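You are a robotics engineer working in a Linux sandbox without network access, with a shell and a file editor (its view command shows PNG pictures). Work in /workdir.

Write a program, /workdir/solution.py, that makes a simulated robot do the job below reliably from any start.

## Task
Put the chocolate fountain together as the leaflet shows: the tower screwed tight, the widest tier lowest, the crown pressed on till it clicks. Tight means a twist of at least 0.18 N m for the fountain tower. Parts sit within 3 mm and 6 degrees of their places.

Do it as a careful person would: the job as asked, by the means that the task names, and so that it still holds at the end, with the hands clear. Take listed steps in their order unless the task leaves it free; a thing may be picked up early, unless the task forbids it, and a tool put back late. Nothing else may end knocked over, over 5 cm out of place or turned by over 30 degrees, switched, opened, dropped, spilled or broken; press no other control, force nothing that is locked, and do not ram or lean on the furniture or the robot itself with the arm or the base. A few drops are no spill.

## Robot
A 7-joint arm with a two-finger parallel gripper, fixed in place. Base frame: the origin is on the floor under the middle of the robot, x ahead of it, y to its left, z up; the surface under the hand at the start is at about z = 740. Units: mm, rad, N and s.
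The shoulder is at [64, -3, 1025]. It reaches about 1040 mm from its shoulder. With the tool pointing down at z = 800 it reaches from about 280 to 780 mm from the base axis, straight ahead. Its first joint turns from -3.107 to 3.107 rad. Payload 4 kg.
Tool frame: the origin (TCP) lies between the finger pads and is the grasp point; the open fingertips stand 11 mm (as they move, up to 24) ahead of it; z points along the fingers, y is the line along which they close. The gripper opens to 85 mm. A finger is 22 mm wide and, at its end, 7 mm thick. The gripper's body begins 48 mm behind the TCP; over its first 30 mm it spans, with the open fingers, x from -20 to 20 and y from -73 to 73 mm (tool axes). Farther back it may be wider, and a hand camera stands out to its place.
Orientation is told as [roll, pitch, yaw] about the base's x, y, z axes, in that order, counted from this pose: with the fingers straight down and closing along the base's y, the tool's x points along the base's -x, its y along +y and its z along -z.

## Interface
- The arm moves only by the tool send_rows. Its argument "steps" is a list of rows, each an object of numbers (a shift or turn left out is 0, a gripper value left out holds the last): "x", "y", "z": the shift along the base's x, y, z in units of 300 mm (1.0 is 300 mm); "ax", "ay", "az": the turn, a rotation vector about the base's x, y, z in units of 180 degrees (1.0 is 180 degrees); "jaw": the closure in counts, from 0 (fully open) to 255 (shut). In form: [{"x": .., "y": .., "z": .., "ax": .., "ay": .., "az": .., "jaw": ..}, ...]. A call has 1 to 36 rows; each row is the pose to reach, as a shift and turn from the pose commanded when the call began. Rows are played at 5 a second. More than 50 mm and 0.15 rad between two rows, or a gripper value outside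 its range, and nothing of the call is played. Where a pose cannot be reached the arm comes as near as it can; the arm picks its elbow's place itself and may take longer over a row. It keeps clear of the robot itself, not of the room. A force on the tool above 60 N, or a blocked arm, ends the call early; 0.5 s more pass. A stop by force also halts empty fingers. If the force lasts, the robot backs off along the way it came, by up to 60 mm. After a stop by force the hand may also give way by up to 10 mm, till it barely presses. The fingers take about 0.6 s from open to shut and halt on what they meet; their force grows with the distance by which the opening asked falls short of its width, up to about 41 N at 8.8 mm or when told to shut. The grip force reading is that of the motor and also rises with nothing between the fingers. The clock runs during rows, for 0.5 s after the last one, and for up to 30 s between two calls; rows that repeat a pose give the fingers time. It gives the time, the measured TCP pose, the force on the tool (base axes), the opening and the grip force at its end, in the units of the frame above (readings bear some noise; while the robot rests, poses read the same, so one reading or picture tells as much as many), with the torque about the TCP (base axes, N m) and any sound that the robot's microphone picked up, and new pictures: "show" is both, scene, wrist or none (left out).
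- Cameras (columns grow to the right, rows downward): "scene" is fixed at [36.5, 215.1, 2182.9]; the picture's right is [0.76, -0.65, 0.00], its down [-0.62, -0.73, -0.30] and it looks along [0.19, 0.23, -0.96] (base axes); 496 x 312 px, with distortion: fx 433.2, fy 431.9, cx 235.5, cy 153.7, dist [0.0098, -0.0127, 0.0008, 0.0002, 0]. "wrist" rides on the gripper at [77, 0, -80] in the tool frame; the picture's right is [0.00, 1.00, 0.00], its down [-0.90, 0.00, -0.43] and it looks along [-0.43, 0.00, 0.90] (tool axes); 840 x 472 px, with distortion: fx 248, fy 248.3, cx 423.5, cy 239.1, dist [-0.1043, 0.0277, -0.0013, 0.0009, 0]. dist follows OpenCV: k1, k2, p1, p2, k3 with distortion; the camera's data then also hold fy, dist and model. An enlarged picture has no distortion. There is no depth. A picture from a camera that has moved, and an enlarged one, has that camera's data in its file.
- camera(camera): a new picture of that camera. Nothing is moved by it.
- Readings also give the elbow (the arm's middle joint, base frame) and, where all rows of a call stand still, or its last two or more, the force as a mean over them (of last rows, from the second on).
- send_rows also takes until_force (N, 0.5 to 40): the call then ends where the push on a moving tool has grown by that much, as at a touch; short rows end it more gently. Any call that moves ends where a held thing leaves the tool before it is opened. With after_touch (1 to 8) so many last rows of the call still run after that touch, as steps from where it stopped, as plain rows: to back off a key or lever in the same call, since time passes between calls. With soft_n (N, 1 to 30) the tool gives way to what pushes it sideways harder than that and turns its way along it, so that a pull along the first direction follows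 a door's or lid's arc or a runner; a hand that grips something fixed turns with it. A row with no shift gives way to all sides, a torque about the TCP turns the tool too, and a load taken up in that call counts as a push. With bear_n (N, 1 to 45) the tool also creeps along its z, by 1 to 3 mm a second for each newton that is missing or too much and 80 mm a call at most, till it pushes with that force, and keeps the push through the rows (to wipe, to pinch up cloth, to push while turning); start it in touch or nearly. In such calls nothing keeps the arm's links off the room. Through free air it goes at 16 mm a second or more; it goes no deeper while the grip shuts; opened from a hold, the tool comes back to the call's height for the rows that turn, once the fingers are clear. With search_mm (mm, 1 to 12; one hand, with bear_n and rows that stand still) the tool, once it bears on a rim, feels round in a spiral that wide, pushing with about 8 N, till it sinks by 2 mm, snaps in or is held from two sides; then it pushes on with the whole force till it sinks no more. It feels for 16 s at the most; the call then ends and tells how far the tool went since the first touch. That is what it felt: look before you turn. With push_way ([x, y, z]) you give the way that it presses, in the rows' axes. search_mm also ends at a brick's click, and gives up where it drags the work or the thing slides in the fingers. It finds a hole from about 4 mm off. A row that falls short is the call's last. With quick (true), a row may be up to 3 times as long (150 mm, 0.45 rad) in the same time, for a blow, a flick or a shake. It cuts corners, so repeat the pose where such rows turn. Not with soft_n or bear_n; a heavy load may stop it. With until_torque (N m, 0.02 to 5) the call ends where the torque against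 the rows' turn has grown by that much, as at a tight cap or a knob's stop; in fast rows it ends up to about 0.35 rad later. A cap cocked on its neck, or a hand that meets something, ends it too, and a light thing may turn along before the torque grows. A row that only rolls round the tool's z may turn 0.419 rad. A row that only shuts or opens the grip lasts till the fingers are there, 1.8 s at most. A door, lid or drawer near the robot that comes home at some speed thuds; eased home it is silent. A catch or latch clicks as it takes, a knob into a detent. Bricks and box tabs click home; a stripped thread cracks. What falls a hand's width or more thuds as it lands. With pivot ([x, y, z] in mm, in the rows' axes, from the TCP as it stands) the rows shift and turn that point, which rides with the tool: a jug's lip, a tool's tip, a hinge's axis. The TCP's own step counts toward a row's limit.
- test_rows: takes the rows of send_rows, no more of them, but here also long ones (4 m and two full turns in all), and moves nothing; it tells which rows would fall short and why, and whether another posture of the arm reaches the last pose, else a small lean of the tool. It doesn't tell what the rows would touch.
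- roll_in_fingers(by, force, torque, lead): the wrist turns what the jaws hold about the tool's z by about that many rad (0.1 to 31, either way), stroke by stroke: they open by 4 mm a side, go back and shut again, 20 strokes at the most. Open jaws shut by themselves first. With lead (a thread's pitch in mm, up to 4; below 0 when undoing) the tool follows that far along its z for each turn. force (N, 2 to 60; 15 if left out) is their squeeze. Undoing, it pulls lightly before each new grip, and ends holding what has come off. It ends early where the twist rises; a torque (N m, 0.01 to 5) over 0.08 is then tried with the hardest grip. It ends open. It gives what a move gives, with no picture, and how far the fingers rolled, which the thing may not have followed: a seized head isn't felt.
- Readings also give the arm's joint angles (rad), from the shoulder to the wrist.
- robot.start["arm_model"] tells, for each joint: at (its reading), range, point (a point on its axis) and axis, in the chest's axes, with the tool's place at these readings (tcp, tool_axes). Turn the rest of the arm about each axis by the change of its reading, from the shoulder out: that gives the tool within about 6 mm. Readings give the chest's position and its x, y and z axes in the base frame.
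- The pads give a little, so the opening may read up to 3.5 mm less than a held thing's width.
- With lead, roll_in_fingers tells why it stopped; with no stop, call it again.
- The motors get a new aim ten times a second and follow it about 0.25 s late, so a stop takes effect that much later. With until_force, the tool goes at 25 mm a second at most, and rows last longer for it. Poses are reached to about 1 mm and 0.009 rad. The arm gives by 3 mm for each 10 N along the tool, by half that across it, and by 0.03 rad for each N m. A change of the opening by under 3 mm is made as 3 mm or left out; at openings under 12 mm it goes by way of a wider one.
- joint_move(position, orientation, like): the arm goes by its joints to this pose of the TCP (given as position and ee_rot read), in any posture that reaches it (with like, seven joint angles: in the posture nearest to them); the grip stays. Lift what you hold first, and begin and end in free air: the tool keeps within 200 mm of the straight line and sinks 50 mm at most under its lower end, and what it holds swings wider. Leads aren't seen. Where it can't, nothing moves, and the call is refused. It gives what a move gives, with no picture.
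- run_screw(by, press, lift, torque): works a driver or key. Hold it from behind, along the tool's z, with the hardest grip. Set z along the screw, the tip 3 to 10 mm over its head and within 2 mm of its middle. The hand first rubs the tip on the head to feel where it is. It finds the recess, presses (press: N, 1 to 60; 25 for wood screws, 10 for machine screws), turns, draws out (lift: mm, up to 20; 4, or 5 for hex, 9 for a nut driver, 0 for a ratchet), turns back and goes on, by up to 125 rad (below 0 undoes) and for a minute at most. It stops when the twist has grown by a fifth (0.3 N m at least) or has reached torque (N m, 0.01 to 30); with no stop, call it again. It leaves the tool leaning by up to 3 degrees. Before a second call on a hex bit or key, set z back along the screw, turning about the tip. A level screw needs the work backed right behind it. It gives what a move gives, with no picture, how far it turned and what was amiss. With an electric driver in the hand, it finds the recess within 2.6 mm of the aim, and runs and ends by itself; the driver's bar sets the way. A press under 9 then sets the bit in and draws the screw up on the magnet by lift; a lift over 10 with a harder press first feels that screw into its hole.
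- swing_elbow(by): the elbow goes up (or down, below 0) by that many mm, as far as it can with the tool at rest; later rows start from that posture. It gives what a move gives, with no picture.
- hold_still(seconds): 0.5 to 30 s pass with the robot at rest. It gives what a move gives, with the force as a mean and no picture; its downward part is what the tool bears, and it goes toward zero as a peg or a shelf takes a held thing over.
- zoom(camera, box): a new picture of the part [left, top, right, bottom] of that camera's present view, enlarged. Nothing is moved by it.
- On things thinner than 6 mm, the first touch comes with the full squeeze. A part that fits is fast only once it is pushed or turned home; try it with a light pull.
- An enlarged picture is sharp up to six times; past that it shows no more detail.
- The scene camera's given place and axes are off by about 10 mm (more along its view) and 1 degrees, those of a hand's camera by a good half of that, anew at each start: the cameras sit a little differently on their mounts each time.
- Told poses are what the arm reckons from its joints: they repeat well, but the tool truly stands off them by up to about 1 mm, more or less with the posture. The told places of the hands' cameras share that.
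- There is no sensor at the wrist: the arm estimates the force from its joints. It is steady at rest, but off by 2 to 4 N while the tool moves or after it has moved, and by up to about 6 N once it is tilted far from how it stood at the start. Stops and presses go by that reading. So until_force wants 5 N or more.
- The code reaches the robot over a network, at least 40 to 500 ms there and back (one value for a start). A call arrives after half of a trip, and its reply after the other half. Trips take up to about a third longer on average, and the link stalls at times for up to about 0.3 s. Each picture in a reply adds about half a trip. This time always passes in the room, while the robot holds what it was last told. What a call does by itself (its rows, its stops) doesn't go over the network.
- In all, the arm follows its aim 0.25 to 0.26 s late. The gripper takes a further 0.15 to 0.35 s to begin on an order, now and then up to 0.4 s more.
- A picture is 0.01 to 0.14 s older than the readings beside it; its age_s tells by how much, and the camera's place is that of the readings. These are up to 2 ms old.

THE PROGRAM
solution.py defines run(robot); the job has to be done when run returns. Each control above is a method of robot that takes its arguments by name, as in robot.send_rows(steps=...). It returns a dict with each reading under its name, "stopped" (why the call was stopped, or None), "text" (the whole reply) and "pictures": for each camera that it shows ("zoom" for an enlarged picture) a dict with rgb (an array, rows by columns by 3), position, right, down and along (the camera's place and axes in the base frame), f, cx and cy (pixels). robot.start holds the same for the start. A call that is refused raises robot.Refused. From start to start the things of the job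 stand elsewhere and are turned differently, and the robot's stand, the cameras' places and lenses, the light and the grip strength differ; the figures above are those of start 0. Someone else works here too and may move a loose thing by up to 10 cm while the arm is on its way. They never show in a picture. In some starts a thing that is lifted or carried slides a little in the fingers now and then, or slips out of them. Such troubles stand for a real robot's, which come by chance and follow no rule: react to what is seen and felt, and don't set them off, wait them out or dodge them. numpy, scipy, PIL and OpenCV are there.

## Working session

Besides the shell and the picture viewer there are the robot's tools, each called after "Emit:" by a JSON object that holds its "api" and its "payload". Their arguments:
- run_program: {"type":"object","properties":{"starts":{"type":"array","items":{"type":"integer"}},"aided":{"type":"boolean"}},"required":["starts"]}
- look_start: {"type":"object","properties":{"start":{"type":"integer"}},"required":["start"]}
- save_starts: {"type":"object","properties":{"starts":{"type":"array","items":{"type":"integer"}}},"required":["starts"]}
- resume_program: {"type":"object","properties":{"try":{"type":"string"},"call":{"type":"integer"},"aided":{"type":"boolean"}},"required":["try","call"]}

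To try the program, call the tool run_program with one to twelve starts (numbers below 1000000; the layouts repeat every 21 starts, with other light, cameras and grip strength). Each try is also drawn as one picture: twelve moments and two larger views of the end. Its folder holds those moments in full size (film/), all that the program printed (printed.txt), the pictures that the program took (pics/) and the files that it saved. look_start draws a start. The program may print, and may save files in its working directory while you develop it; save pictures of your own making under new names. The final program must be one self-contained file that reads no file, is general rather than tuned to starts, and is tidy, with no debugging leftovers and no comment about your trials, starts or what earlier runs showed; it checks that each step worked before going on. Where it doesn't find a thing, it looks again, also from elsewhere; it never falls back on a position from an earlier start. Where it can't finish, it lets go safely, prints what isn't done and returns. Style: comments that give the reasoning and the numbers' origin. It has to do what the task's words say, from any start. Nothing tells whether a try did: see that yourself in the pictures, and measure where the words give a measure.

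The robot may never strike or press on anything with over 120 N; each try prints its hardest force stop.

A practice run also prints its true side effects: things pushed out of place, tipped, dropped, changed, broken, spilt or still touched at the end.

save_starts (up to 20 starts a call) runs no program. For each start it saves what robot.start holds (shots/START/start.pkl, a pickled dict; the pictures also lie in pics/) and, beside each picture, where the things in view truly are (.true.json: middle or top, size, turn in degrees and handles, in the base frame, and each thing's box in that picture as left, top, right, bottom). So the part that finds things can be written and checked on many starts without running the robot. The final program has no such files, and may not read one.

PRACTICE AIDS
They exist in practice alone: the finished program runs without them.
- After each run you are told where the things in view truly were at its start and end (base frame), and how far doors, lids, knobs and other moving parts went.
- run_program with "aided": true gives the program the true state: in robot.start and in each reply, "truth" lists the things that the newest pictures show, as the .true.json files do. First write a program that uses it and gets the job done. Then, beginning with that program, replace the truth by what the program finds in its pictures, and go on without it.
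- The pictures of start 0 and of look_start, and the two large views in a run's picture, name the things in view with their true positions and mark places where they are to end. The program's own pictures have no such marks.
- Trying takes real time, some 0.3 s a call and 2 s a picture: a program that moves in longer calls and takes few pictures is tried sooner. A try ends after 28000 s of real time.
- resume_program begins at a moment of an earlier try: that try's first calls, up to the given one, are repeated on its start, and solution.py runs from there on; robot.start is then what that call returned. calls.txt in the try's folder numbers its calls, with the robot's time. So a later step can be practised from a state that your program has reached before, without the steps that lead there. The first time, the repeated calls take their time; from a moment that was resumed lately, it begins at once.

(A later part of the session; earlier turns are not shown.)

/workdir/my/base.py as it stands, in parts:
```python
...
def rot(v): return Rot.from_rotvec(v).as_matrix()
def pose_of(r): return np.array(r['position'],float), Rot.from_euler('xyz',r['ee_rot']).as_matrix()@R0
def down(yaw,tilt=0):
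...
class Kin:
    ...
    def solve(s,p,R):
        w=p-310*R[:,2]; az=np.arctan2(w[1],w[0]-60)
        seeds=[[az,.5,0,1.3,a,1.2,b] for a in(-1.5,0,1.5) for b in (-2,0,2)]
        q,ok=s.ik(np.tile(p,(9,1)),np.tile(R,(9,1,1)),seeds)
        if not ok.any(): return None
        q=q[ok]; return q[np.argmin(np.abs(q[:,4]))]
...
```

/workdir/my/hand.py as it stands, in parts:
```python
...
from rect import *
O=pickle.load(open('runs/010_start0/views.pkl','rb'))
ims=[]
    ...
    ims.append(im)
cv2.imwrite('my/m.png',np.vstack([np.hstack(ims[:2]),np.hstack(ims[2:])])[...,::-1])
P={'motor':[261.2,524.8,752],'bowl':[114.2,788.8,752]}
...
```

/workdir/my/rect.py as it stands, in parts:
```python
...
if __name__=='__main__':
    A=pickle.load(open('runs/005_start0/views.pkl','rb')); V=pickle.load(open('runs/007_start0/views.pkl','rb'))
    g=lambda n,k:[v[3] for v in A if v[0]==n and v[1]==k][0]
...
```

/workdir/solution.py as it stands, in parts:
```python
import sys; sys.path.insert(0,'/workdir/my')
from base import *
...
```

Emit:
{"api": "run_program", "payload": {"starts": [0], "aided": true}}

```text
start 0: the program ran to its end; ended at 25 s after 19 calls; force stops 0; side effects: choc bowl is still touched; picture: runs/011_start0/film.png
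truly, at the start (base frame, mm): fountain motor middle [261.0, 524.0, 806.0], turned -45.0 degrees; fountain bowl middle [114.0, 788.0, 773.0], turned -45.0 degrees; sealing ring middle [263.0, 719.0, 763.0], turned -45.0 degrees; spiral auger middle [523.0, 456.0, 853.0], turned -45.0 degrees; widest tier middle [85.0, 596.0, 770.0], turned -45.0 degrees; spacer sleeve middle [226.0, 380.0, 763.0], turned 138.0 degrees; wide tier middle [329.0, 344.0, 769.0], turned -45.0 degrees; spacer sleeve middle [611.0, 320.0, 763.0], turned -144.0 degrees; narrow tier middle [-34.0, 688.0, 768.0], turned -45.0 degrees; spacer sleeve middle [543.0, 357.0, 763.0], turned -42.0 degrees; narrowest tier middle [411.0, 243.0, 767.0], turned -45.0 degrees; fountain tower middle [429.0, 513.0, 772.0], turned -118.0 degrees; fountain crown middle [496.0, 197.0, 766.0], turned -34.0 degrees; fountain board middle [275.0, 538.0, 766.0], turned -45.0 degrees
truly, at the end (base frame, mm): fountain motor middle [261.0, 524.0, 806.0], turned -45.0 degrees; fountain bowl middle [262.0, 526.0, 882.0], turned -45.0 degrees; sealing ring middle [263.0, 719.0, 763.0], turned -45.0 degrees; spiral auger middle [523.0, 456.0, 853.0], turned -45.0 degrees; widest tier middle [85.0, 596.0, 770.0], turned -45.0 degrees; spacer sleeve middle [226.0, 380.0, 763.0], turned 138.0 degrees; wide tier middle [329.0, 344.0, 769.0], turned -45.0 degrees; spacer sleeve middle [611.0, 320.0, 763.0], turned -144.0 degrees; narrow tier middle [-34.0, 688.0, 768.0], turned -45.0 degrees; spacer sleeve middle [543.0, 357.0, 763.0], turned -42.0 degrees; narrowest tier middle [411.0, 243.0, 767.0], turned -45.0 degrees; fountain tower middle [425.0, 516.0, 772.0], turned 159.0 degrees; fountain crown middle [496.0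, 197.0, 766.0], turned -34.0 degrees; fountain board middle [275.0, 539.0, 766.0], turned -45.0 degrees
at t 12.8 p [152.9, 706.0, 793.6] F [0.9, -1.0, 1.0] T [0.04, 0.07, -0.09] gap 25.9 0.1 q [ 1.16  0.97 -0.17  1.43 -0.91  0.4   0.01] 
shut t 15.1 p [152.8, 705.7, 793.5] F [0.6, -1.5, 1.4] T [-0.17, -0.06, -0.09] gap 4.3 37.8 q [ 1.17  0.97 -0.16  1.42 -0.9   0.41 -0.01] [('mean force', [0.81, -1.46, 1.07])]
lift t 17.2 p [152.4, 705.9, 823.7] F [0.6, -0.7, -3.3] T [-0.11, 0.02, -0.07] gap 4.3 38.0 q [ 1.19  0.92 -0.12  1.42 -0.87  0.46 -0.08] 
lift t 18.6 p [153.6, 705.9, 923.6] F [0.3, -1.5, -0.3] T [-0.25, -0.08, -0.1] gap 4.3 37.8 q [ 1.26  0.76  0.01  1.35 -0.76  0.66 -0.29] 
    fountain bowl [116.0, 790.0, 910.0] -46.0 5 [879.0, 941.0]
over t 21.2 p [299.1, 440.9, 929.2] F [0.6, -0.3, -2.1] T [-0.27, 0.0, -0.09] gap 4.3 38.1 q [ 0.62  0.49 -0.09  1.88 -0.91  0.8   0.4 ] 
    fountain bowl [261.0, 526.0, 917.0] -46.0 6 [884.0, 949.0]
STOP stopped in row 3: the force on the tool changed by as much as was asked; the commanded pose now lies on the row's line, as far along as the tool got
down t 24.5 p [300.6, 441.7, 893.8] F [1.3, -3.0, -0.9] T [-0.13, 0.05, -0.07] gap 4.3 38.1 q [ 0.6   0.56 -0.12  1.91 -0.96  0.73  0.49] [('stopped in row 3', "the force on the tool changed by as much as was asked; the commanded pose now lies on the row's line, as far along as the tool got")]
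    fountain bowl [262.0, 526.0, 882.0] -45.0 6 [849.0, 915.0]
```

```bash
mkdir -p /workdir/src; cd /workdir; cat > src/10_shapes.py <<'E'
"""Puts the chocolate fountain together in the leaflet's order.

Every part is a body of revolution, so one model does for all of them: its cross-section.
The wrist camera finds a part by fitting that model to the edges in enlarged pictures, and a
planner picks a grip and a way that keep the hand clear of all else.  Each part is looked at
just before it is gripped, measured again in the fingers, and checked in its seat.
Units are mm, rad and N; places are in the base frame unless a name says otherwise.
"""
import itertools
from collections import namedtuple

import cv2
import numpy as np
from scipy.optimize import least_squares, linear_sum_assignment
from scipy.spatial.transform import Rotation

UP = np.array([0.0, 0.0, 1.0])
TABLE_Z = 740.0                     # told with the task
BOARD_Z = TABLE_Z + 12.0            # the parts are laid out on a board 800 x 340 x 12
BOARD_HALF = np.array([400.0, 170.0])


class Trouble(Exception):
    """A step went wrong in a way that a fresh look and another try may mend."""


def unit(v):
    v = np.asarray(v, float)
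    return v / np.maximum(np.linalg.norm(v, axis=-1, keepdims=True), 1e-12)


def turn(rotvec):
    return Rotation.from_rotvec(rotvec).as_matrix()


def angle(a, b):
    return float(np.arccos(np.clip(np.dot(a, b), -1, 1)))


def heading(azimuth):
    return np.stack([np.cos(azimuth), np.sin(azimuth), np.zeros_like(azimuth)], -1)


def turn_onto(a, b):
    """The least turn that takes direction a to direction b."""
    n = np.cross(a, b)
    return turn(angle(a, b) * (unit(n) if np.linalg.norm(n) > 1e-9 else across(a)[0]))


def across(axis):
    """Two unit vectors square to the axis and to each other."""
    e = unit(np.cross(axis, [1.0, 0, 0] if abs(axis[0]) < 0.9 else [0, 1.0, 0]))
    return e, np.cross(axis, e)


# ------------------------------------------------------------------------------- the parts

class Shape:
    """A body of revolution.  section: its (radius, height) corners, outside upward;
    rims: the corners that show as sharp circles; walls: the sides that show an outline."""

    def __init__(self, name, colour, section, rims, walls):
        self.name, self.colour = name, colour
        self.section = np.array(section, float)
        self.rims, self.walls = rims, walls
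        self.radius, self.height = self.section.max(0)
        self.size = np.hypot(self.radius, self.height / 2)
        # Signed distance to the section on a 1 mm grid, for clearances.
        r, z = np.meshgrid(np.arange(0, self.radius + 61), np.arange(-60, self.height + 61), indexing='ij')
        p = np.stack([r, z], -1)[:, :, None]
        a, d = self.section, np.roll(self.section, -1, 0) - self.section
        t = np.clip(((p - a) * d).sum(-1) / (d * d).sum(-1), 0, 1)
        gaps = np.linalg.norm(p - a - t[..., None] * d, axis=-1)
        gaps[..., (a[:, 0] == 0) & (d[:, 0] == 0)] = np.inf       # the axis is no surface
        s = (p[..., 1] + 1e-3 - a[:, 1]) / np.where(d[:, 1] == 0, 1e-9, d[:, 1])
        inside = ((s > 0) & (s <= 1) & (a[:, 0] + s * d[:, 0] > p[..., 0] + 1e-3)).sum(-1) % 2
        self.field = (gaps.min(-1) * (1 - 2 * inside)).astype(np.float32)


def tier_shape(name, radius, height):
    """A domed skirt under a collar; the bore and the collar are alike on all tiers."""
    neck = height - 14.5
    return Shape(name, 'steel',
                 [(radius, 0), (0.55 * radius + 11, 0.62 * neck), (22.2, neck), (22.2, height), (18.7, height),
                  (17.5, height - 1.3), (17.5, height - 17.3), (21, height - 18), (radius - 2.5, 0)],
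                 rims=[0, 2, 3, 5, 6], walls=[2])


# The sections were measured in enlarged pictures of the parts, to about 0.3 mm.
MOTOR = Shape('motor', 'red',
              [(78, 0), (78, 8), (76.5, 8), (68, 80), (64, 84), (12, 84), (12, 105.5), (10.3, 107.5),
               (0, 107.5), (0, 0)], rims=[2, 3, 6], walls=[2, 5])
BOWL = Shape('bowl', 'steel', [(65, 0), (92, 40), (89.5, 42), (63, 4), (12.5, 4), (12.5, 0)],
             rims=[1, 2, 4, 5], walls=[0])
RING = Shape('sealing ring', 'blue', [(24, 0), (24, 6), (14, 6), (12.5, 4.8), (12.5, 1.2), (14, 0)],
             rims=[0, 1, 3, 4], walls=[])
TOWER = Shape('tower', 'steel',
              [(22.7, 0), (21, 42), (16.5, 42), (16.5, 191), (15.3, 193), (13, 193), (13, 0)],
              rims=[0, 1, 2, 3, 5, 6], walls=[0, 2])
AUGER = Shape('auger', 'white',
              [(5, 0), (11, 8), (11, 160), (5, 163), (7, 168), (7, 201), (6, 202), (0, 202), (0, 0)],
              rims=[5], walls=[1, 4])
SLEEVE = Shape('spacer sleeve', 'brown', [(21, 0), (21, 22), (17.5, 22), (17.5, 0)], rims=[0, 1, 2, 3], walls=[0])
CROWN = Shape('crown', 'red',
              [(21.4, 0), (21.4, 13), (29, 28), (26, 28), (13.5, 13), (13.5, 11), (16.5, 11), (16.5, 0)],
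              rims=[0, 2, 3, 4, 7], walls=[0, 1])
TIERS = [tier_shape('widest tier', 68, 36), tier_shape('wide tier', 57, 34),
         tier_shape('narrow tier', 46, 32), tier_shape('narrowest tier', 35, 30)]


class Body(namedtuple('Body', 'shape foot axis')):
    """A shape at a place: foot is the middle of its lower end, axis points to its upper end."""

    def at(self, height):
        return self.foot + height * self.axis

    @property
    def middle(self):
        return self.at(self.shape.height / 2)

    @property
    def top(self):
        return self.at(self.shape.height)

    def moved(self, p, R):
        """From the tool's frame to the base frame, with the tool at (p, R)."""
        return Body(self.shape, p + R @ self.foot, R @ self.axis)

    def seen_from(self, p, R):
        """From the base frame to the frame of a tool at (p, R)."""
        return Body(self.shape, (self.foot - p) @ R, self.axis @ R)

    def lowest(self):
        r, z = self.shape.section.T
        return self.foot[2] + (z * self.axis[2] - r * np.hypot(*self.axis[:2])).min()

    def distance(self, points):
        """Signed distance from the points to the surface, told up to 60 mm."""
        d = points - self.foot
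        z = d @ self.axis
        r = np.sqrt(np.maximum((d * d).sum(-1) - z * z, 0))
        field = self.shape.field
        return field[np.minimum(r + 0.5, len(field) - 1).astype(int),
                     np.clip(z + 60.5, 0, field.shape[1] - 1).astype(int)]

    def skin(self, spacing=9.0):
        """Points that cover the surface."""
        e, f = across(self.axis)
        points = []
        for a, b in zip(self.shape.section, np.roll(self.shape.section, -1, 0)):
            for r, z in np.linspace(a, b, int(np.linalg.norm(b - a) / spacing) + 1, endpoint=False):
                t = np.linspace(0, 2 * np.pi, int(2 * np.pi * r / spacing) + 1, endpoint=False)
                points.append(self.at(z) + r * (np.outer(np.cos(t), e) + np.outer(np.sin(t), f)))
        return np.vstack(points)

    def hides(self, points, eye):
        """Which points have this body between them and the eye: rays against its cones."""
        o, d = points - self.foot, unit(eye - points)
        oz, dz = (o @ self.axis)[:, None], (d @ self.axis)[:, None]
        r0, z0 = self.shape.section.T
        dr, dh = (np.roll(self.shape.section, -1, 0) - self.shape.section).T
        dh = np.where(dh == 0, 1e-3, dh)
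        m, n = r0 + dr / dh * (oz - z0), dr / dh * dz
        a = 1 - dz * dz - n * n
        b = (o * d).sum(1)[:, None] - oz * dz - m * n
        disc = b * b - a * ((o * o).sum(1)[:, None] - oz * oz - m * m)
        hit = np.zeros(a.shape, bool)
        for sign in (-1, 1):
            t = (sign * np.sqrt(np.maximum(disc, 0)) - b) / np.where(np.abs(a) < 1e-12, 1e-12, a)
            part = (oz + t * dz - z0) / dh
            hit |= (disc > 1e-6) & (t > 1.0) & (part >= 0) & (part <= 1)
        return hit.any(1)

    def outline(self, eye, count=48):
        """The edges that face the eye: points, their tangents and which edge each is on."""
        section, d = self.shape.section, eye - self.foot
        eye_z = d @ self.axis
        eye_r = np.linalg.norm(d - eye_z * self.axis)
        e = unit(d - eye_z * self.axis) if eye_r > 1e-6 else across(self.axis)[0]
        f = np.cross(self.axis, e)
        spacing = 2 * np.pi * max(self.shape.radius, self.shape.height / 4) / count
        points, tangents, lifts, labels = [], [], [], []
        for i in self.shape.rims:
            r, z = section[i]
            t = np.linspace(0, 2 * np.pi, max(int(2 * np.pi * r / spacing), count // 2), endpoint=False)
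            out = np.outer(np.cos(t), e) + np.outer(np.sin(t), f)
            points.append(self.at(z) + r * out)
            tangents.append(np.cross(self.axis, out))
            lifts.append(0 * out)
            labels += [i] * len(t)
        for i in self.shape.walls:
            (r0, z0), (r1, z1) = section[i], section[i + 1]
            cos = (r0 + (r1 - r0) / (z1 - z0) * (eye_z - z0)) / max(eye_r, 1e-6)
            if abs(cos) > 0.97:
                continue
            n = max(int((z1 - z0) / spacing), 3)
            s = (np.arange(n)[:, None] + 0.5) / n
            for sign in (-1, 1):
                out = cos * e + sign * np.sqrt(1 - cos * cos) * f
                a, b = self.at(z0) + r0 * out, self.at(z1) + r1 * out
                points.append(a + s * (b - a))
                tangents.append(np.tile(unit(b - a), (n, 1)))
                lifts.append(np.tile(0.05 * out, (n, 1)))      # lest a wall hide its own outline
                labels += [100 + i] * n
        points, tangents, lifts = np.vstack(points), np.vstack(tangents), np.vstack(lifts)
        seen = ~self.hides(points + lifts, eye)
        return points[seen], tangents[seen], np.array(labels)[seen]


# -------------------------------------------------------------------------------- the hand

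CAMERA_AT = np.array([77.0, 0.0, -80.0])                       # told with the task
CAMERA_AXES = unit([[0, 1, 0], [-0.902, 0, -0.432], [-0.432, 0, 0.902]])   # right, down, along


def tip_ahead(gap):
    """The fingertips swing on 57 mm links: 11 mm ahead of the TCP when open, 24 when shut."""
    return 11 + 0.93 * (np.sqrt(57.2 ** 2 - (gap / 2 - 4.9) ** 2) - 43.1)


def finger_boxes(gap):
    """(low, high) corners in the tool frame of what the wrist camera sees of the hand."""
    tip, y = tip_ahead(gap), gap / 2
    boxes = [([-20, -42, -100], [20, 42, -48])]
    for x, y0, y1, z0, z1 in ((11, y, y + 7.5, tip - 38, tip), (11, y, y + 12.5, tip - 45, tip - 6),
                              (20, y - 3, y + 33, tip - 62, tip - 37)):
        boxes += [([-x, y0, z0], [x, y1, z1]), ([-x, -y1, z0], [x, -y0, z1])]
    return np.array(boxes, float)
E
cat > src/20_vision.py <<'E'


# ------------------------------------------------------------------- pictures and fitting

class View:
    """An enlarged picture (these have no distortion).  For the wrist camera it also holds the
    tool's pose and the mount's error: shift (3), turn (3) in tool axes, and focal scale."""

    def __init__(self, picture, tool=None, gap=85.0, mount=None):
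        self.rgb, self.tool, self.gap = picture['rgb'], tool, gap
        self.told_eye = np.array(picture['position'], float)
        self.told_axes = Rotation.from_matrix([picture[k] for k in ('right', 'down', 'along')]).as_matrix()
        self.told_f = picture['f']
        self.centre = np.array([picture['cx'], picture['cy']])
        self.mount = np.zeros(7) if mount is None else mount
        # Logarithms make an edge count alike in light and in shade.
        self.log = cv2.GaussianBlur(np.log(self.rgb.astype(np.float32) + 24), (0, 0), 1.0)
        self.edge_cache = {}

    @property
    def eye(self):
        return self.told_eye if self.tool is None else self.told_eye + self.tool[1] @ self.mount[:3]

    @property
    def axes(self):
        return self.told_axes if self.tool is None else self.told_axes @ turn(self.tool[1] @ self.mount[3:6]).T

    @property
    def f(self):
        return self.told_f * (1 + self.mount[6])

    def pixel(self, points):
        c = (points - self.eye) @ self.axes.T
        return self.centre + self.f * c[..., :2] / np.maximum(c[..., 2:], 1.0)

    def ray(self, pixel):
        xy = (np.asarray(pixel, float) - self.centre) / self.f
        return unit(np.concatenate([xy, np.ones_like(xy[..., :1])], -1) @ self.axes)

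    def on_level(self, pixel, z):
        ray = self.ray(pixel)
        return self.eye + ray * (z - self.eye[2]) / np.minimum(ray[..., 2:], -0.05)

    def scale(self, point):
        """Pixels per mm at that point."""
        return self.f / max((point - self.eye) @ self.axes[2], 30.0)

    def shows(self, points, border=4):
        """Which points are inside the picture and not behind the fingers."""
        uv = self.pixel(points)
        seen = ((uv > border) & (uv < np.array(self.rgb.shape[1::-1]) - 1 - border)).all(-1)
        seen &= (points - self.eye) @ self.axes[2] > 20
        if self.tool is not None:
            p, R = self.tool
            eye, d = (self.eye - p) @ R, (points - self.eye) @ R
            boxes = finger_boxes(self.gap) + np.array([[-1.5], [1.5]])
            t = (boxes - eye)[None] / np.where(np.abs(d) < 1e-9, 1e-9, d)[:, None, None]
            near, far = t.min(2).max(-1), t.max(2).min(-1)
            seen &= ~((near < far) & (near < 1) & (far > 0)).any(1)
        return seen

    def edges_of(self, body, others=(), count=48):
        """The body's edges in this picture: points, pixels, normals and edge labels."""
        points, tangents, labels = body.outline(self.eye, count)
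        seen = self.shows(points)
        for other in others:
            seen &= ~other.hides(points, self.eye)
        points, tangents = points[seen], tangents[seen]
        uv = self.pixel(points)
        t = unit(self.pixel(points + 0.1 * tangents) - uv)
        return points, uv, t[:, ::-1] * [-1, 1], labels[seen]

    def find_steps(self, uv, normals, reach):
        """Offset and strength of the best colour step along each normal, within reach pixels."""
        s = np.arange(-reach - 1, reach + 2)
        line = uv[:, None] + normals[:, None] * s[:, None]
        aside = normals[:, None, ::-1] * [-1, 1]
        colour = sum(cv2.remap(self.log, (line + k * aside).astype(np.float32), None, cv2.INTER_LINEAR,
                               borderMode=cv2.BORDER_REPLICATE) for k in (-2, 0, 2)) / 3
        step = np.linalg.norm(colour[:, 2:] - colour[:, :-2], axis=2)
        a, b, c = step[:, :-2], step[:, 1:-1], step[:, 2:]
        merit = np.sqrt(b) * ((b >= a) & (b >= c)) * np.exp(-0.5 * (s[2:-2] / (0.6 * reach)) ** 2)
        i, j = np.arange(len(uv)), merit.argmax(1)
        a, b, c = a[i, j], b[i, j], c[i, j]
        offset = s[2:-2][j] + np.clip(0.5 * (a - c) / np.minimum(a - 2 * b + c, -1e-6), -1, 1)
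        return offset, np.where(merit[i, j] > 0, b, 0)

    def edge_maps(self, shrink):
        """For eight directions: how much more the colour changes across than along."""
        if shrink not in self.edge_cache:
            small = cv2.resize(self.log, None, fx=1 / shrink, fy=1 / shrink, interpolation=cv2.INTER_AREA)
            gx, gy = cv2.Sobel(small, -1, 1, 0) / 4, cv2.Sobel(small, -1, 0, 1) / 4
            rise = [np.linalg.norm(gx * np.cos(t) + gy * np.sin(t), axis=2) for t in np.arange(8) * np.pi / 8]
            maps = [np.maximum(rise[k] - rise[(k + 4) % 8], 0) for k in range(8)]
            self.edge_cache[shrink] = np.array([cv2.GaussianBlur(m / (m + 0.15), (0, 0), 0.7) for m in maps],
                                               np.float32)
        return self.edge_cache[shrink]


def slide(body, view, reach, others=(), level=True):
    """Shifts the body by up to reach mm to where its edges match the picture best; it keeps its
    height if level, else its distance.  Gives the match (0..1) and the shifted body."""
    scale = view.scale(body.middle)
    shrink = int(np.clip(round(scale * max(0.8, body.shape.size / 70)), 1, 8))
    maps = view.edge_maps(shrink)
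    _, uv, normals, _ = view.edges_of(body, others)
    if len(uv) < 12:
        return 0.0, body
    n = int(reach * scale / shrink) + 1
    bins = np.round(np.arctan2(normals[:, 1], normals[:, 0]) * 8 / np.pi).astype(int) % 8
    total = np.zeros((2 * n + 1, 2 * n + 1), np.float32)
    for (x, y), k in zip(np.round((uv + 0.5) / shrink - 0.5).astype(int), bins):
        x0, y0 = max(x - n, 0), max(y - n, 0)
        patch = maps[k, y0:y + n + 1, x0:x + n + 1]
        total[y0 - y + n:y0 - y + n + patch.shape[0], x0 - x + n:x0 - x + n + patch.shape[1]] += patch
    y, x = np.unravel_index(total.argmax(), total.shape)
    pixel = view.pixel(body.middle) + shrink * np.array([x - n, y - n])
    middle = (view.on_level(pixel, body.middle[2]) if level
              else view.eye + view.ray(pixel) * np.linalg.norm(body.middle - view.eye))
    return float(total.max()) / len(uv), body._replace(foot=body.foot + middle - body.middle)


Fit = namedtuple('Fit', 'body match weight')   # match: share of edges found; weight: 6 x 6 information


def fit(body, views, others=(), slack=(30.0, 30.0, 30.0), lean=0.5, axes=np.eye(3), reach=3.0):
    """Draws the body's edges onto those in the views by Gauss-Newton steps.  It may leave its
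    place by about slack (mm, along the columns of axes) and its axis by about lean (rad)."""
    start = body
    prior = np.zeros((6, 6))
    prior[:3, :3] = axes @ np.diag(1 / np.square(slack)) @ axes.T
    prior[3:, 3:] = axes @ np.diag(np.ones(3) / np.square(lean)) @ axes.T
    for within in (reach, reach, 0.6 * reach, 0.6 * reach, 0.4 * reach, 1.0, 0.8, 0.8, 0.8):
        weight, pull, found = np.zeros((6, 6)), np.zeros(6), []
        for view in views:
            points, uv, normals, _ = view.edges_of(body, others, 72)
            if len(uv) < 8:
                continue
            scale = view.scale(body.middle)
            pixels = max(int(within * scale), 2) + 1
            offset, strength = view.find_steps(uv, normals, pixels)
            c = (points - view.eye) @ view.axes.T
            grad = view.f / c[:, 2:] * np.c_[normals, -(normals * c[:, :2]).sum(1) / c[:, 2]] @ view.axes
            J = np.c_[grad, np.cross(points - body.middle, grad)]
            # An edge point is good to about a pixel, and neighbours share their errors.
            w = 0.3 * strength / (strength + 0.1) / (1 + (offset / (0.3 * pixels)) ** 2) / max(1, scale / 4) ** 2
            weight += J.T @ (J * w[:, None])
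            pull += J.T @ (w * offset)
            tolerance = max(1.0, 0.4 * scale)
            found.append(np.clip(strength / 0.06 - 0.3, 0, 1) * np.exp(-0.5 * (offset / tolerance) ** 2))
        if not found:
            return Fit(start, 0.0, weight)
        drift = np.r_[body.middle - start.middle, np.cross(start.axis, body.axis)]
        spin = np.r_[0, 0, 0, body.axis]                        # turning about the axis shows nothing
        step = np.linalg.solve(weight + prior + 1e9 * np.outer(spin, spin), pull - prior @ drift)
        axis = turn(step[3:]) @ body.axis
        body = Body(body.shape, body.middle + step[:3] - axis * body.shape.height / 2, axis)
    return Fit(body, float(np.concatenate(found).mean()), weight)
E
cat > my/dev.py <<'E'
# development helpers: loads the sources and draws overlays
import glob,pickle,sys,os,time
for _f in sorted(glob.glob('/workdir/src/*.py')): exec(compile(open(_f).read(),_f,'exec'))
np.set_printoptions(precision=2,suppress=True,linewidth=170)
def draw(view,bodies,others=(),crop=None,col=(0,255,0),im=None):
    im=view.rgb.copy() if im is None else im
    for b in bodies:
        _,uv,_,_=view.edges_of(b,[o for o in list(bodies)+list(others) if o is not b],96)
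        for q in uv: cv2.circle(im,tuple(np.round(q*16).astype(int)),10,col,-1,cv2.LINE_AA,4)
    return im
def sheet(ims,cols,name='my/m.png',sc=1):
    ims=[cv2.resize(i,None,fx=sc,fy=sc,interpolation=cv2.INTER_AREA) if sc!=1 else i for i in ims]
    H=max(i.shape[0] for i in ims);W=max(i.shape[1] for i in ims)
    ims=[cv2.copyMakeBorder(i,0,H-i.shape[0],0,W-i.shape[1],0) for i in ims]
    while len(ims)%cols: ims.append(np.zeros_like(ims[0]))
    cv2.imwrite('/workdir/'+name,np.vstack([np.hstack(ims[i:i+cols]) for i in range(0,len(ims),cols)])[...,::-1])
def label(im,t): im=np.ascontiguousarray(im); cv2.putText(im,t,(4,18),0,.6,(255,255,0),2); return im
def show(b): return '%s foot %s tilt %.1f az %.0f'%(b.shape.name,b.foot.round(1),np.degrees(angle(b.axis,UP)),np.degrees(np.arctan2(b.axis[1],b.axis[0])))
def edge_stats(body,views,others=(),reach=2):
    out={}
    for v in views:
        P,uv,n,lab=v.edges_of(body,others,96)
        if len(uv)<3: continue
        off,st=v.find_steps(uv,n,max(3,int(reach*v.scale(body.middle))))
        d=P-body.foot; rad=unit(d-np.outer(d@body.axis,body.axis))
        G=np.c_[((v.pixel(P+.1*rad)-uv)*n).sum(1),((v.pixel(P+.1*body.axis)-uv)*n).sum(1)]*10
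        for l in set(lab): out.setdefault(l,[]).append(np.c_[G,off,st][lab==l])
    for l in sorted(out):
        A=np.vstack(out[l]); x=np.zeros(2)
        for _ in range(20):
            r=A[:,2]-A[:,:2]@x; w=np.minimum(A[:,3],.2)/(1+(r/1.0)**2); x=np.linalg.solve(A[:,:2].T@(A[:,:2]*w[:,None])+1e-2*np.eye(2),A[:,:2].T@(w*A[:,2]))
        print('   edge',l,body.shape.section[l%100],'-> ',body.shape.section[l%100]+x,'n',len(A),'inl %.2f'%np.mean((abs(r)<1.2)&(A[:,3]>.03)),'str %.2f'%np.median(A[:,3]))
SHAPES={'fountain motor':MOTOR,'fountain bowl':BOWL,'sealing ring':RING,'spiral auger':AUGER,'spacer sleeve':SLEEVE,'fountain tower':TOWER,'fountain crown':CROWN,**{t.name:t for t in TIERS}}
MOUNT0=np.array([8.1,4.45,-5.3,*np.radians([-.11,.28,.1]),-.0026])
def view_of(z,gap=85,mount=MOUNT0):
    R=np.c_[z['right'],z['down'],z['along']]@CAMERA_AXES; R=Rotation.from_matrix(R).as_matrix()
    return View(z,(np.array(z['position'])-R@CAMERA_AT,R),gap,mount)
E
cat > my/t1.py <<'E'
exec(open('my/dev.py').read())
V=pickle.load(open('runs/007_start0/views.pkl','rb'))
A=pickle.load(open('runs/005_start0/views.pkl','rb'))
ims=[]
for n,S in SHAPES.items():
    vs=[view_of(v['pic']) for v in V if v['name']==n]; t=[v['truth'] for v in V if v['name']==n][0]
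    if S in(MOTOR,CROWN,AUGER): vs+=[view_of(v[3]) for v in A if v[0]==n and v[1]==1]
    if S is MOTOR: vs+=[view_of(v[3]) for v in A if v[0] in('sealing ring','spacer sleeve') and v[1]==1]
    if S is BOWL: vs+=[view_of(v[3]) for v in pickle.load(open('runs/010_start0/views.pkl','rb')) if v[0]=='bowl']
    ax=UP if S is not TOWER else unit([*heading(np.radians(-119))[:2],-.035])
    b=Body(S,np.array(t['centre'])-ax*S.height/2,ax)
    if S is TOWER: b=b._replace(foot=b.foot+[-5,3,0])
    t0=time.time(); m,b=slide(b,vs[0],10); f=fit(b,vs); print(show(f.body),'slide %.2f match %.2f'%(m,f.match),'%.2fs'%(time.time()-t0))
    edge_stats(f.body,vs)
    if S in(MOTOR,TOWER,AUGER,CROWN): ims+=[draw(v,[f.body])[:,140:700] for v in vs[-3:]]
sheet(ims,3)
E
python3 my/t1.py
```

```text
motor foot [261.4 522.7 751.3] tilt 1.2 az 95 slide 0.64 match 0.50 0.10s
   edge 2 [76.5  8. ] ->  [76.27  5.54] n 118 inl 0.44 str 0.15
   edge 3 [68. 80.] ->  [67.71 79.42] n 336 inl 0.52 str 0.29
   edge 6 [ 12.  105.5] ->  [ 12.01 105.65] n 203 inl 0.91 str 0.61
   edge 102 [76.5  8. ] ->  [76.52  8.  ] n 82 inl 0.52 str 0.15
   edge 105 [12. 84.] ->  [11.96 84.  ] n 32 inl 0.72 str 0.48
bowl foot [114.2 789.1 752.9] tilt 0.4 az -114 slide 0.62 match 0.48 0.07s
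   edge 1 [92. 40.] ->  [91.91 40.07] n 312 inl 0.84 str 0.36
   edge 2 [89.5 42. ] ->  [90.48 41.88] n 372 inl 0.44 str 0.09
   edge 4 [12.5  4. ] ->  [12.36  2.51] n 192 inl 0.96 str 0.61
   edge 5 [12.5  0. ] ->  [12.68 -0.41] n 113 inl 0.72 str 0.60
   edge 100 [65.  0.] ->  [65.48 -0.32] n 24 inl 0.42 str 0.33
sealing ring foot [263.5 719.2 759.6] tilt 0.7 az 166 slide 0.79 match 0.76 0.06s
   edge 0 [24.  0.] ->  [24.46  0.51] n 88 inl 0.66 str 0.40
   edge 1 [24.  6.] ->  [24.04  5.97] n 384 inl 0.61 str 0.42
   edge 3 [12.5  4.8] ->  [12.43  4.81] n 200 inl 0.55 str 0.50
   edge 4 [12.5  1.2] ->  [12.61  0.84] n 135 inl 0.74 str 0.60
auger foot [524.4 456.3 752. ] tilt 0.4 az -157 slide 0.60 match 0.68 0.05s
   edge 5 [  7. 201.] ->  [  7.01 200.97] n 175 inl 0.63 str 0.18
   edge 101 [11.  8.] ->  [10.88  8.  ] n 270 inl 0.76 str 0.42
   edge 104 [  7. 168.] ->  [  7.03 168.  ] n 54 inl 0.85 str 0.42
spacer sleeve foot [226.2 381.  751.8] tilt 0.1 az -10 slide 0.61 match 0.97 0.04s
   edge 1 [21. 22.] ->  [21.06 20.94] n 192 inl 0.99 str 0.41
   edge 2 [17.5 22. ] ->  [17.35 23.69] n 160 inl 0.89 str 0.31
   edge 3 [17.5  0. ] ->  [17.56  0.32] n 160 inl 1.00 str 0.35
tower foot [470.1 604.1 775.5] tilt 92.5 az -117 slide 0.47 match 0.55 0.06s
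   edge 0 [22.7  0. ] ->  [21.56 -0.49] n 69 inl 0.35 str 0.04
   edge 1 [21. 42.] ->  [21.18 42.27] n 99 inl 0.83 str 0.28
   edge 2 [16.5 42. ] ->  [16.45 41.73] n 69 inl 0.59 str 0.29
   edge 3 [ 16.5 191. ] ->  [ 16.23 191.22] n 71 inl 0.44 str 0.05
   edge 5 [ 13. 193.] ->  [ 13.31 192.88] n 48 inl 0.46 str 0.13
   edge 100 [22.7  0. ] ->  [22.83  0.  ] n 78 inl 0.82 str 0.34
   edge 102 [16.5 42. ] ->  [16.85 42.  ] n 282 inl 0.74 str 0.44
crown foot [496.4 197.6 751.5] tilt 0.0 az 117 slide 0.65 match 0.89 0.08s
   edge 0 [21.4  0. ] ->  [21.35 -0.23] n 60 inl 0.95 str 0.36
   edge 2 [29. 28.] ->  [29.02 28.05] n 384 inl 0.96 str 0.37
   edge 3 [26. 28.] ->  [25.96 28.13] n 344 inl 0.99 str 0.30
   edge 4 [13.5 13. ] ->  [13.49 12.26] n 183 inl 0.99 str 0.32
   edge 7 [16.5  0. ] ->  [17.44  1.41] n 34 inl 0.76 str 0.49
   edge 100 [21.4  0. ] ->  [21.24  0.  ] n 6 inl 0.50 str 0.16
   edge 101 [21.4 13. ] ->  [21.79 12.79] n 28 inl 0.71 str 0.39
widest tier foot [ 86.3 596.4 751.7] tilt 0.3 az -105 slide 0.62 match 0.70 0.06s
   edge 0 [68.  0.] ->  [68.01  0.36] n 288 inl 0.81 str 0.17
   edge 2 [22.2 21.5] ->  [22.49 22.15] n 23 inl 0.74 str 0.28
   edge 3 [22.2 36. ] ->  [22.1  35.86] n 144 inl 0.80 str 0.20
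   edge 5 [17.5 34.7] ->  [17.28 34.5 ] n 144 inl 0.68 str 0.75
   edge 6 [17.5 18.7] ->  [17.82 17.99] n 117 inl 0.76 str 0.84
   edge 102 [22.2 21.5] ->  [22.48 21.5 ] n 6 inl 0.50 str 0.18
wide tier foot [329.7 344.8 751.7] tilt 0.1 az -100 slide 0.59 match 0.85 0.05s
   edge 0 [57.  0.] ->  [56.65  2.11] n 192 inl 0.87 str 0.12
   edge 3 [22.2 34. ] ->  [22.17 33.69] n 96 inl 1.00 str 0.22
   edge 5 [17.5 32.7] ->  [16.44 41.69] n 96 inl 0.49 str 0.96
   edge 6 [17.5 16.7] ->  [17.4  17.81] n 96 inl 0.97 str 1.00
narrow tier foot [-33.2 689.  750.8] tilt 0.7 az -137 slide 0.59 match 0.69 0.06s
   edge 0 [46.  0.] ->  [46.15 -0.45] n 281 inl 0.57 str 0.12
   edge 2 [22.2 17.5] ->  [22.52 18.24] n 23 inl 0.70 str 0.37
   edge 3 [22.2 32. ] ->  [22.19 32.01] n 144 inl 0.54 str 0.19
   edge 5 [17.5 30.7] ->  [17.42 30.62] n 144 inl 0.59 str 0.59
   edge 6 [17.5 14.7] ->  [17.65 14.73] n 114 inl 0.50 str 0.64
   edge 102 [22.2 17.5] ->  [22.04 17.5 ] n 8 inl 0.38 str 0.25
narrowest tier foot [411.9 242.7 753.5] tilt 0.1 az -84 slide 0.56 match 0.71 0.04s
   edge 0 [35.  0.] ->  [34.25  5.61] n 192 inl 0.66 str 0.06
   edge 3 [22.2 30. ] ->  [21.74 34.6 ] n 120 inl 0.86 str 0.26
   edge 5 [17.5 28.7] ->  [17.   34.93] n 96 inl 0.75 str 0.53
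   edge 6 [17.5 12.7] ->  [17.18 17.69] n 96 inl 0.94 str 0.68
```

View /workdir/my/m.png

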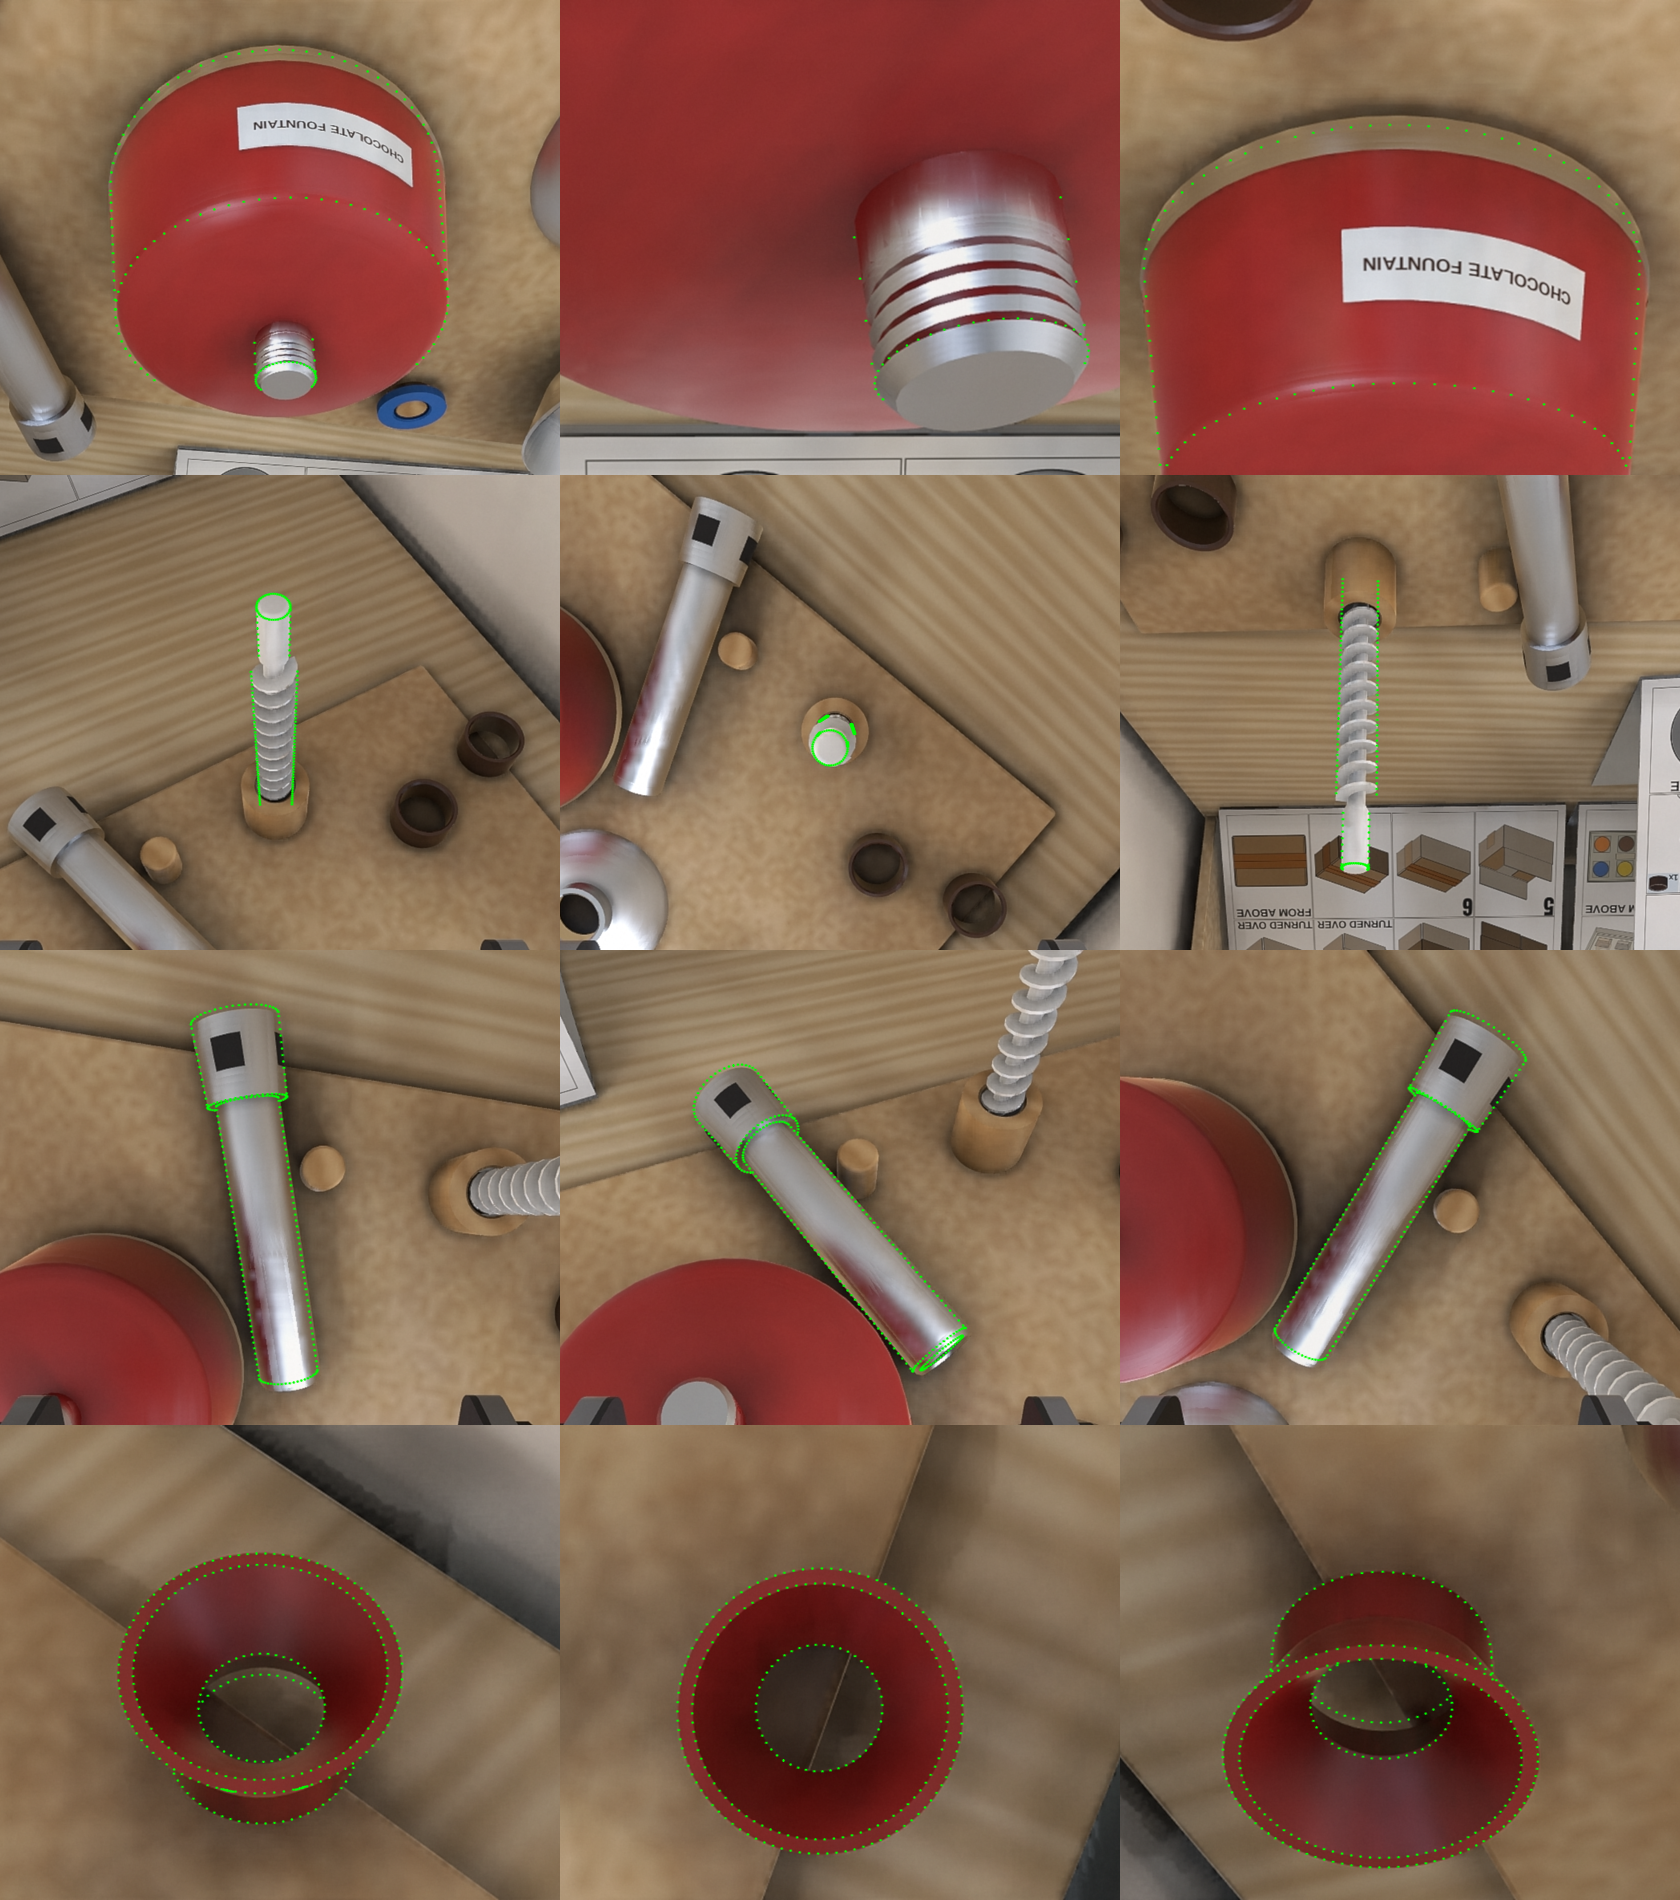

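```bash
cd /workdir; python3 - <<'E'
s=open('src/10_shapes.py').read()
s=s.replace("""[(78, 0), (78, 8), (76.5, 8), (68, 80), (64, 84), (12, 84), (12, 105.5), (10.3, 107.5),
               (0, 107.5), (0, 0)], rims=[2, 3, 6], walls=[2, 5])""","""[(78, 0), (77.5, 11), (68, 78), (65, 81.5), (12, 82), (12, 105), (9.8, 108), (0, 108), (0, 0)],
              rims=[0, 1, 2, 3, 4, 5, 6], walls=[1, 4])""")
s=s.replace("[(65, 0), (92, 40), (89.5, 42), (63, 4), (12.5, 4), (12.5, 0)]","[(65.5, 0), (92, 40.3), (89.7, 42), (64, 3), (12.5, 3), (12.5, 0)]")
s=s.replace("[(22.7, 0), (21, 42), (16.5, 42), (16.5, 191), (15.3, 193), (13, 193), (13, 0)],\n              rims=[0, 1, 2, 3, 5, 6]","[(22.9, 0), (21.2, 40), (16.8, 40), (16.8, 189), (15, 193), (13, 193), (13, 0)],\n              rims=[0, 1, 2, 3, 4, 5, 6]")
s=s.replace("(13.5, 13), (13.5, 11), (16.5, 11), (16.5, 0)]","(13.5, 12.2), (16.8, 12), (16.8, 1.3), (18, 0)]").replace("rims=[0, 2, 3, 4, 7]","rims=[0, 2, 3, 4, 6]")
s=s.replace("(21.4, 13), (29, 28)","(21.4, 12), (29, 28)")
open('src/10_shapes.py','w').write(s)
s=open('src/20_vision.py').read()
s=s.replace("""    for within in (reach,""","""    jitter = [np.zeros(2) for _ in views]      # pixels: the arm's told pose is a little off in each view
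    for within in (reach,""")
s=s.replace("""        weight, pull, found = np.zeros((6, 6)), np.zeros(6), []
        for view in views:""","""        weight, pull, found, follow = np.zeros((6, 6)), np.zeros(6), [], {}
        for k, view in enumerate(views):""")
s=s.replace("view.find_steps(uv, normals, pixels)","view.find_steps(uv + jitter[k], normals, pixels)")
s=s.replace("""            pull += J.T @ (w * offset)
""","""            pull += J.T @ (w * offset)
            if len(views) > 1:
                stiff = 1 / (POSE_JITTER * scale) ** 2
                mixed = J.T @ (normals * w[:, None])
                give = np.linalg.inv(normals.T @ (normals * w[:, None]) + stiff * np.eye(2))
                own = normals.T @ (w * offset) - stiff * jitter[k]
                weight -= mixed @ give @ mixed.T
                pull -= mixed @ give @ own
                follow[k] = give @ own, give @ mixed.T
""")
s=s.replace("""        axis = turn(step[3:]) @ body.axis
""","""        for k, (own, shared) in follow.items():
            jitter[k] += own - shared @ step
        axis = turn(step[3:]) @ body.axis
""")
s=s.replace("Fit = namedtuple","POSE_JITTER = 0.4     # mm; poses are told to about 1 mm at worst\nFit = namedtuple")
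open('src/20_vision.py','w').write(s)
s=open('my/t1.py').read()
s=s.replace("f=fit(b,vs);","f=fit(b,vs,lean=.5 if S in(TOWER,AUGER) else .001,slack=(30,30,30 if S is TOWER else .1));").replace("    vs=[view_of","    if S not in(MOTOR,BOWL,TOWER): continue\n    vs=[view_of")
s=s.replace("if S in(MOTOR,TOWER,AUGER,CROWN)","if S in(MOTOR,TOWER)").replace("sheet(ims,3)","sheet(ims,3,sc=.8)")
open('my/t1.py','w').write(s)
E
python3 my/t1.py
```

```text
motor foot [261.2 524.9 751.9] tilt 0.0 az -14 slide 0.57 match 0.51 0.13s
   edge 0 [78.  0.] ->  [77.38  0.54] n 109 inl 0.46 str 0.12
   edge 1 [77.5 11. ] ->  [77.2 12.8] n 127 inl 0.43 str 0.16
   edge 2 [68. 78.] ->  [67.73 77.54] n 322 inl 0.70 str 0.30
   edge 3 [65.  81.5] ->  [66.3  80.06] n 375 inl 0.24 str 0.03
   edge 4 [12. 82.] ->  [12.01 82.  ] n 78 inl 0.41 str 0.06
   edge 5 [ 12. 105.] ->  [ 12.  105.2] n 197 inl 0.87 str 0.61
   edge 6 [  9.8 108. ] ->  [  9.99 107.77] n 240 inl 0.87 str 0.27
   edge 101 [77.5 11. ] ->  [77.61 11.01] n 76 inl 0.72 str 0.17
   edge 104 [12. 82.] ->  [11.97 82.  ] n 32 inl 0.72 str 0.47
bowl foot [114.  788.9 752.1] tilt 0.1 az -85 slide 0.63 match 0.58 0.07s
   edge 1 [92.  40.3] ->  [92.05 40.74] n 318 inl 0.77 str 0.35
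   edge 2 [89.7 42. ] ->  [90.69 42.54] n 372 inl 0.43 str 0.03
   edge 4 [12.5  3. ] ->  [12.38  3.48] n 192 inl 0.97 str 0.61
   edge 5 [12.5  0. ] ->  [12.64  0.41] n 117 inl 0.66 str 0.54
   edge 100 [65.5  0. ] ->  [65.77 -0.18] n 24 inl 0.75 str 0.41
tower foot [469.6 601.8 774.2] tilt 91.2 az -118 slide 0.46 match 0.51 0.06s
   edge 0 [22.9  0. ] ->  [23.14  0.21] n 69 inl 0.72 str 0.21
   edge 1 [21.2 40. ] ->  [20.93 40.06] n 99 inl 0.78 str 0.27
   edge 2 [16.8 40. ] ->  [16.62 39.68] n 69 inl 0.68 str 0.27
   edge 3 [ 16.8 189. ] ->  [ 15.64 189.43] n 71 inl 0.37 str 0.04
   edge 4 [ 15. 193.] ->  [ 15.58 192.97] n 90 inl 0.70 str 0.26
   edge 5 [ 13. 193.] ->  [ 13.76 192.89] n 48 inl 0.69 str 0.26
   edge 100 [22.9  0. ] ->  [22.8  -0.01] n 72 inl 0.79 str 0.38
   edge 102 [16.8 40. ] ->  [16.91 40.  ] n 282 inl 0.41 str 0.30
```

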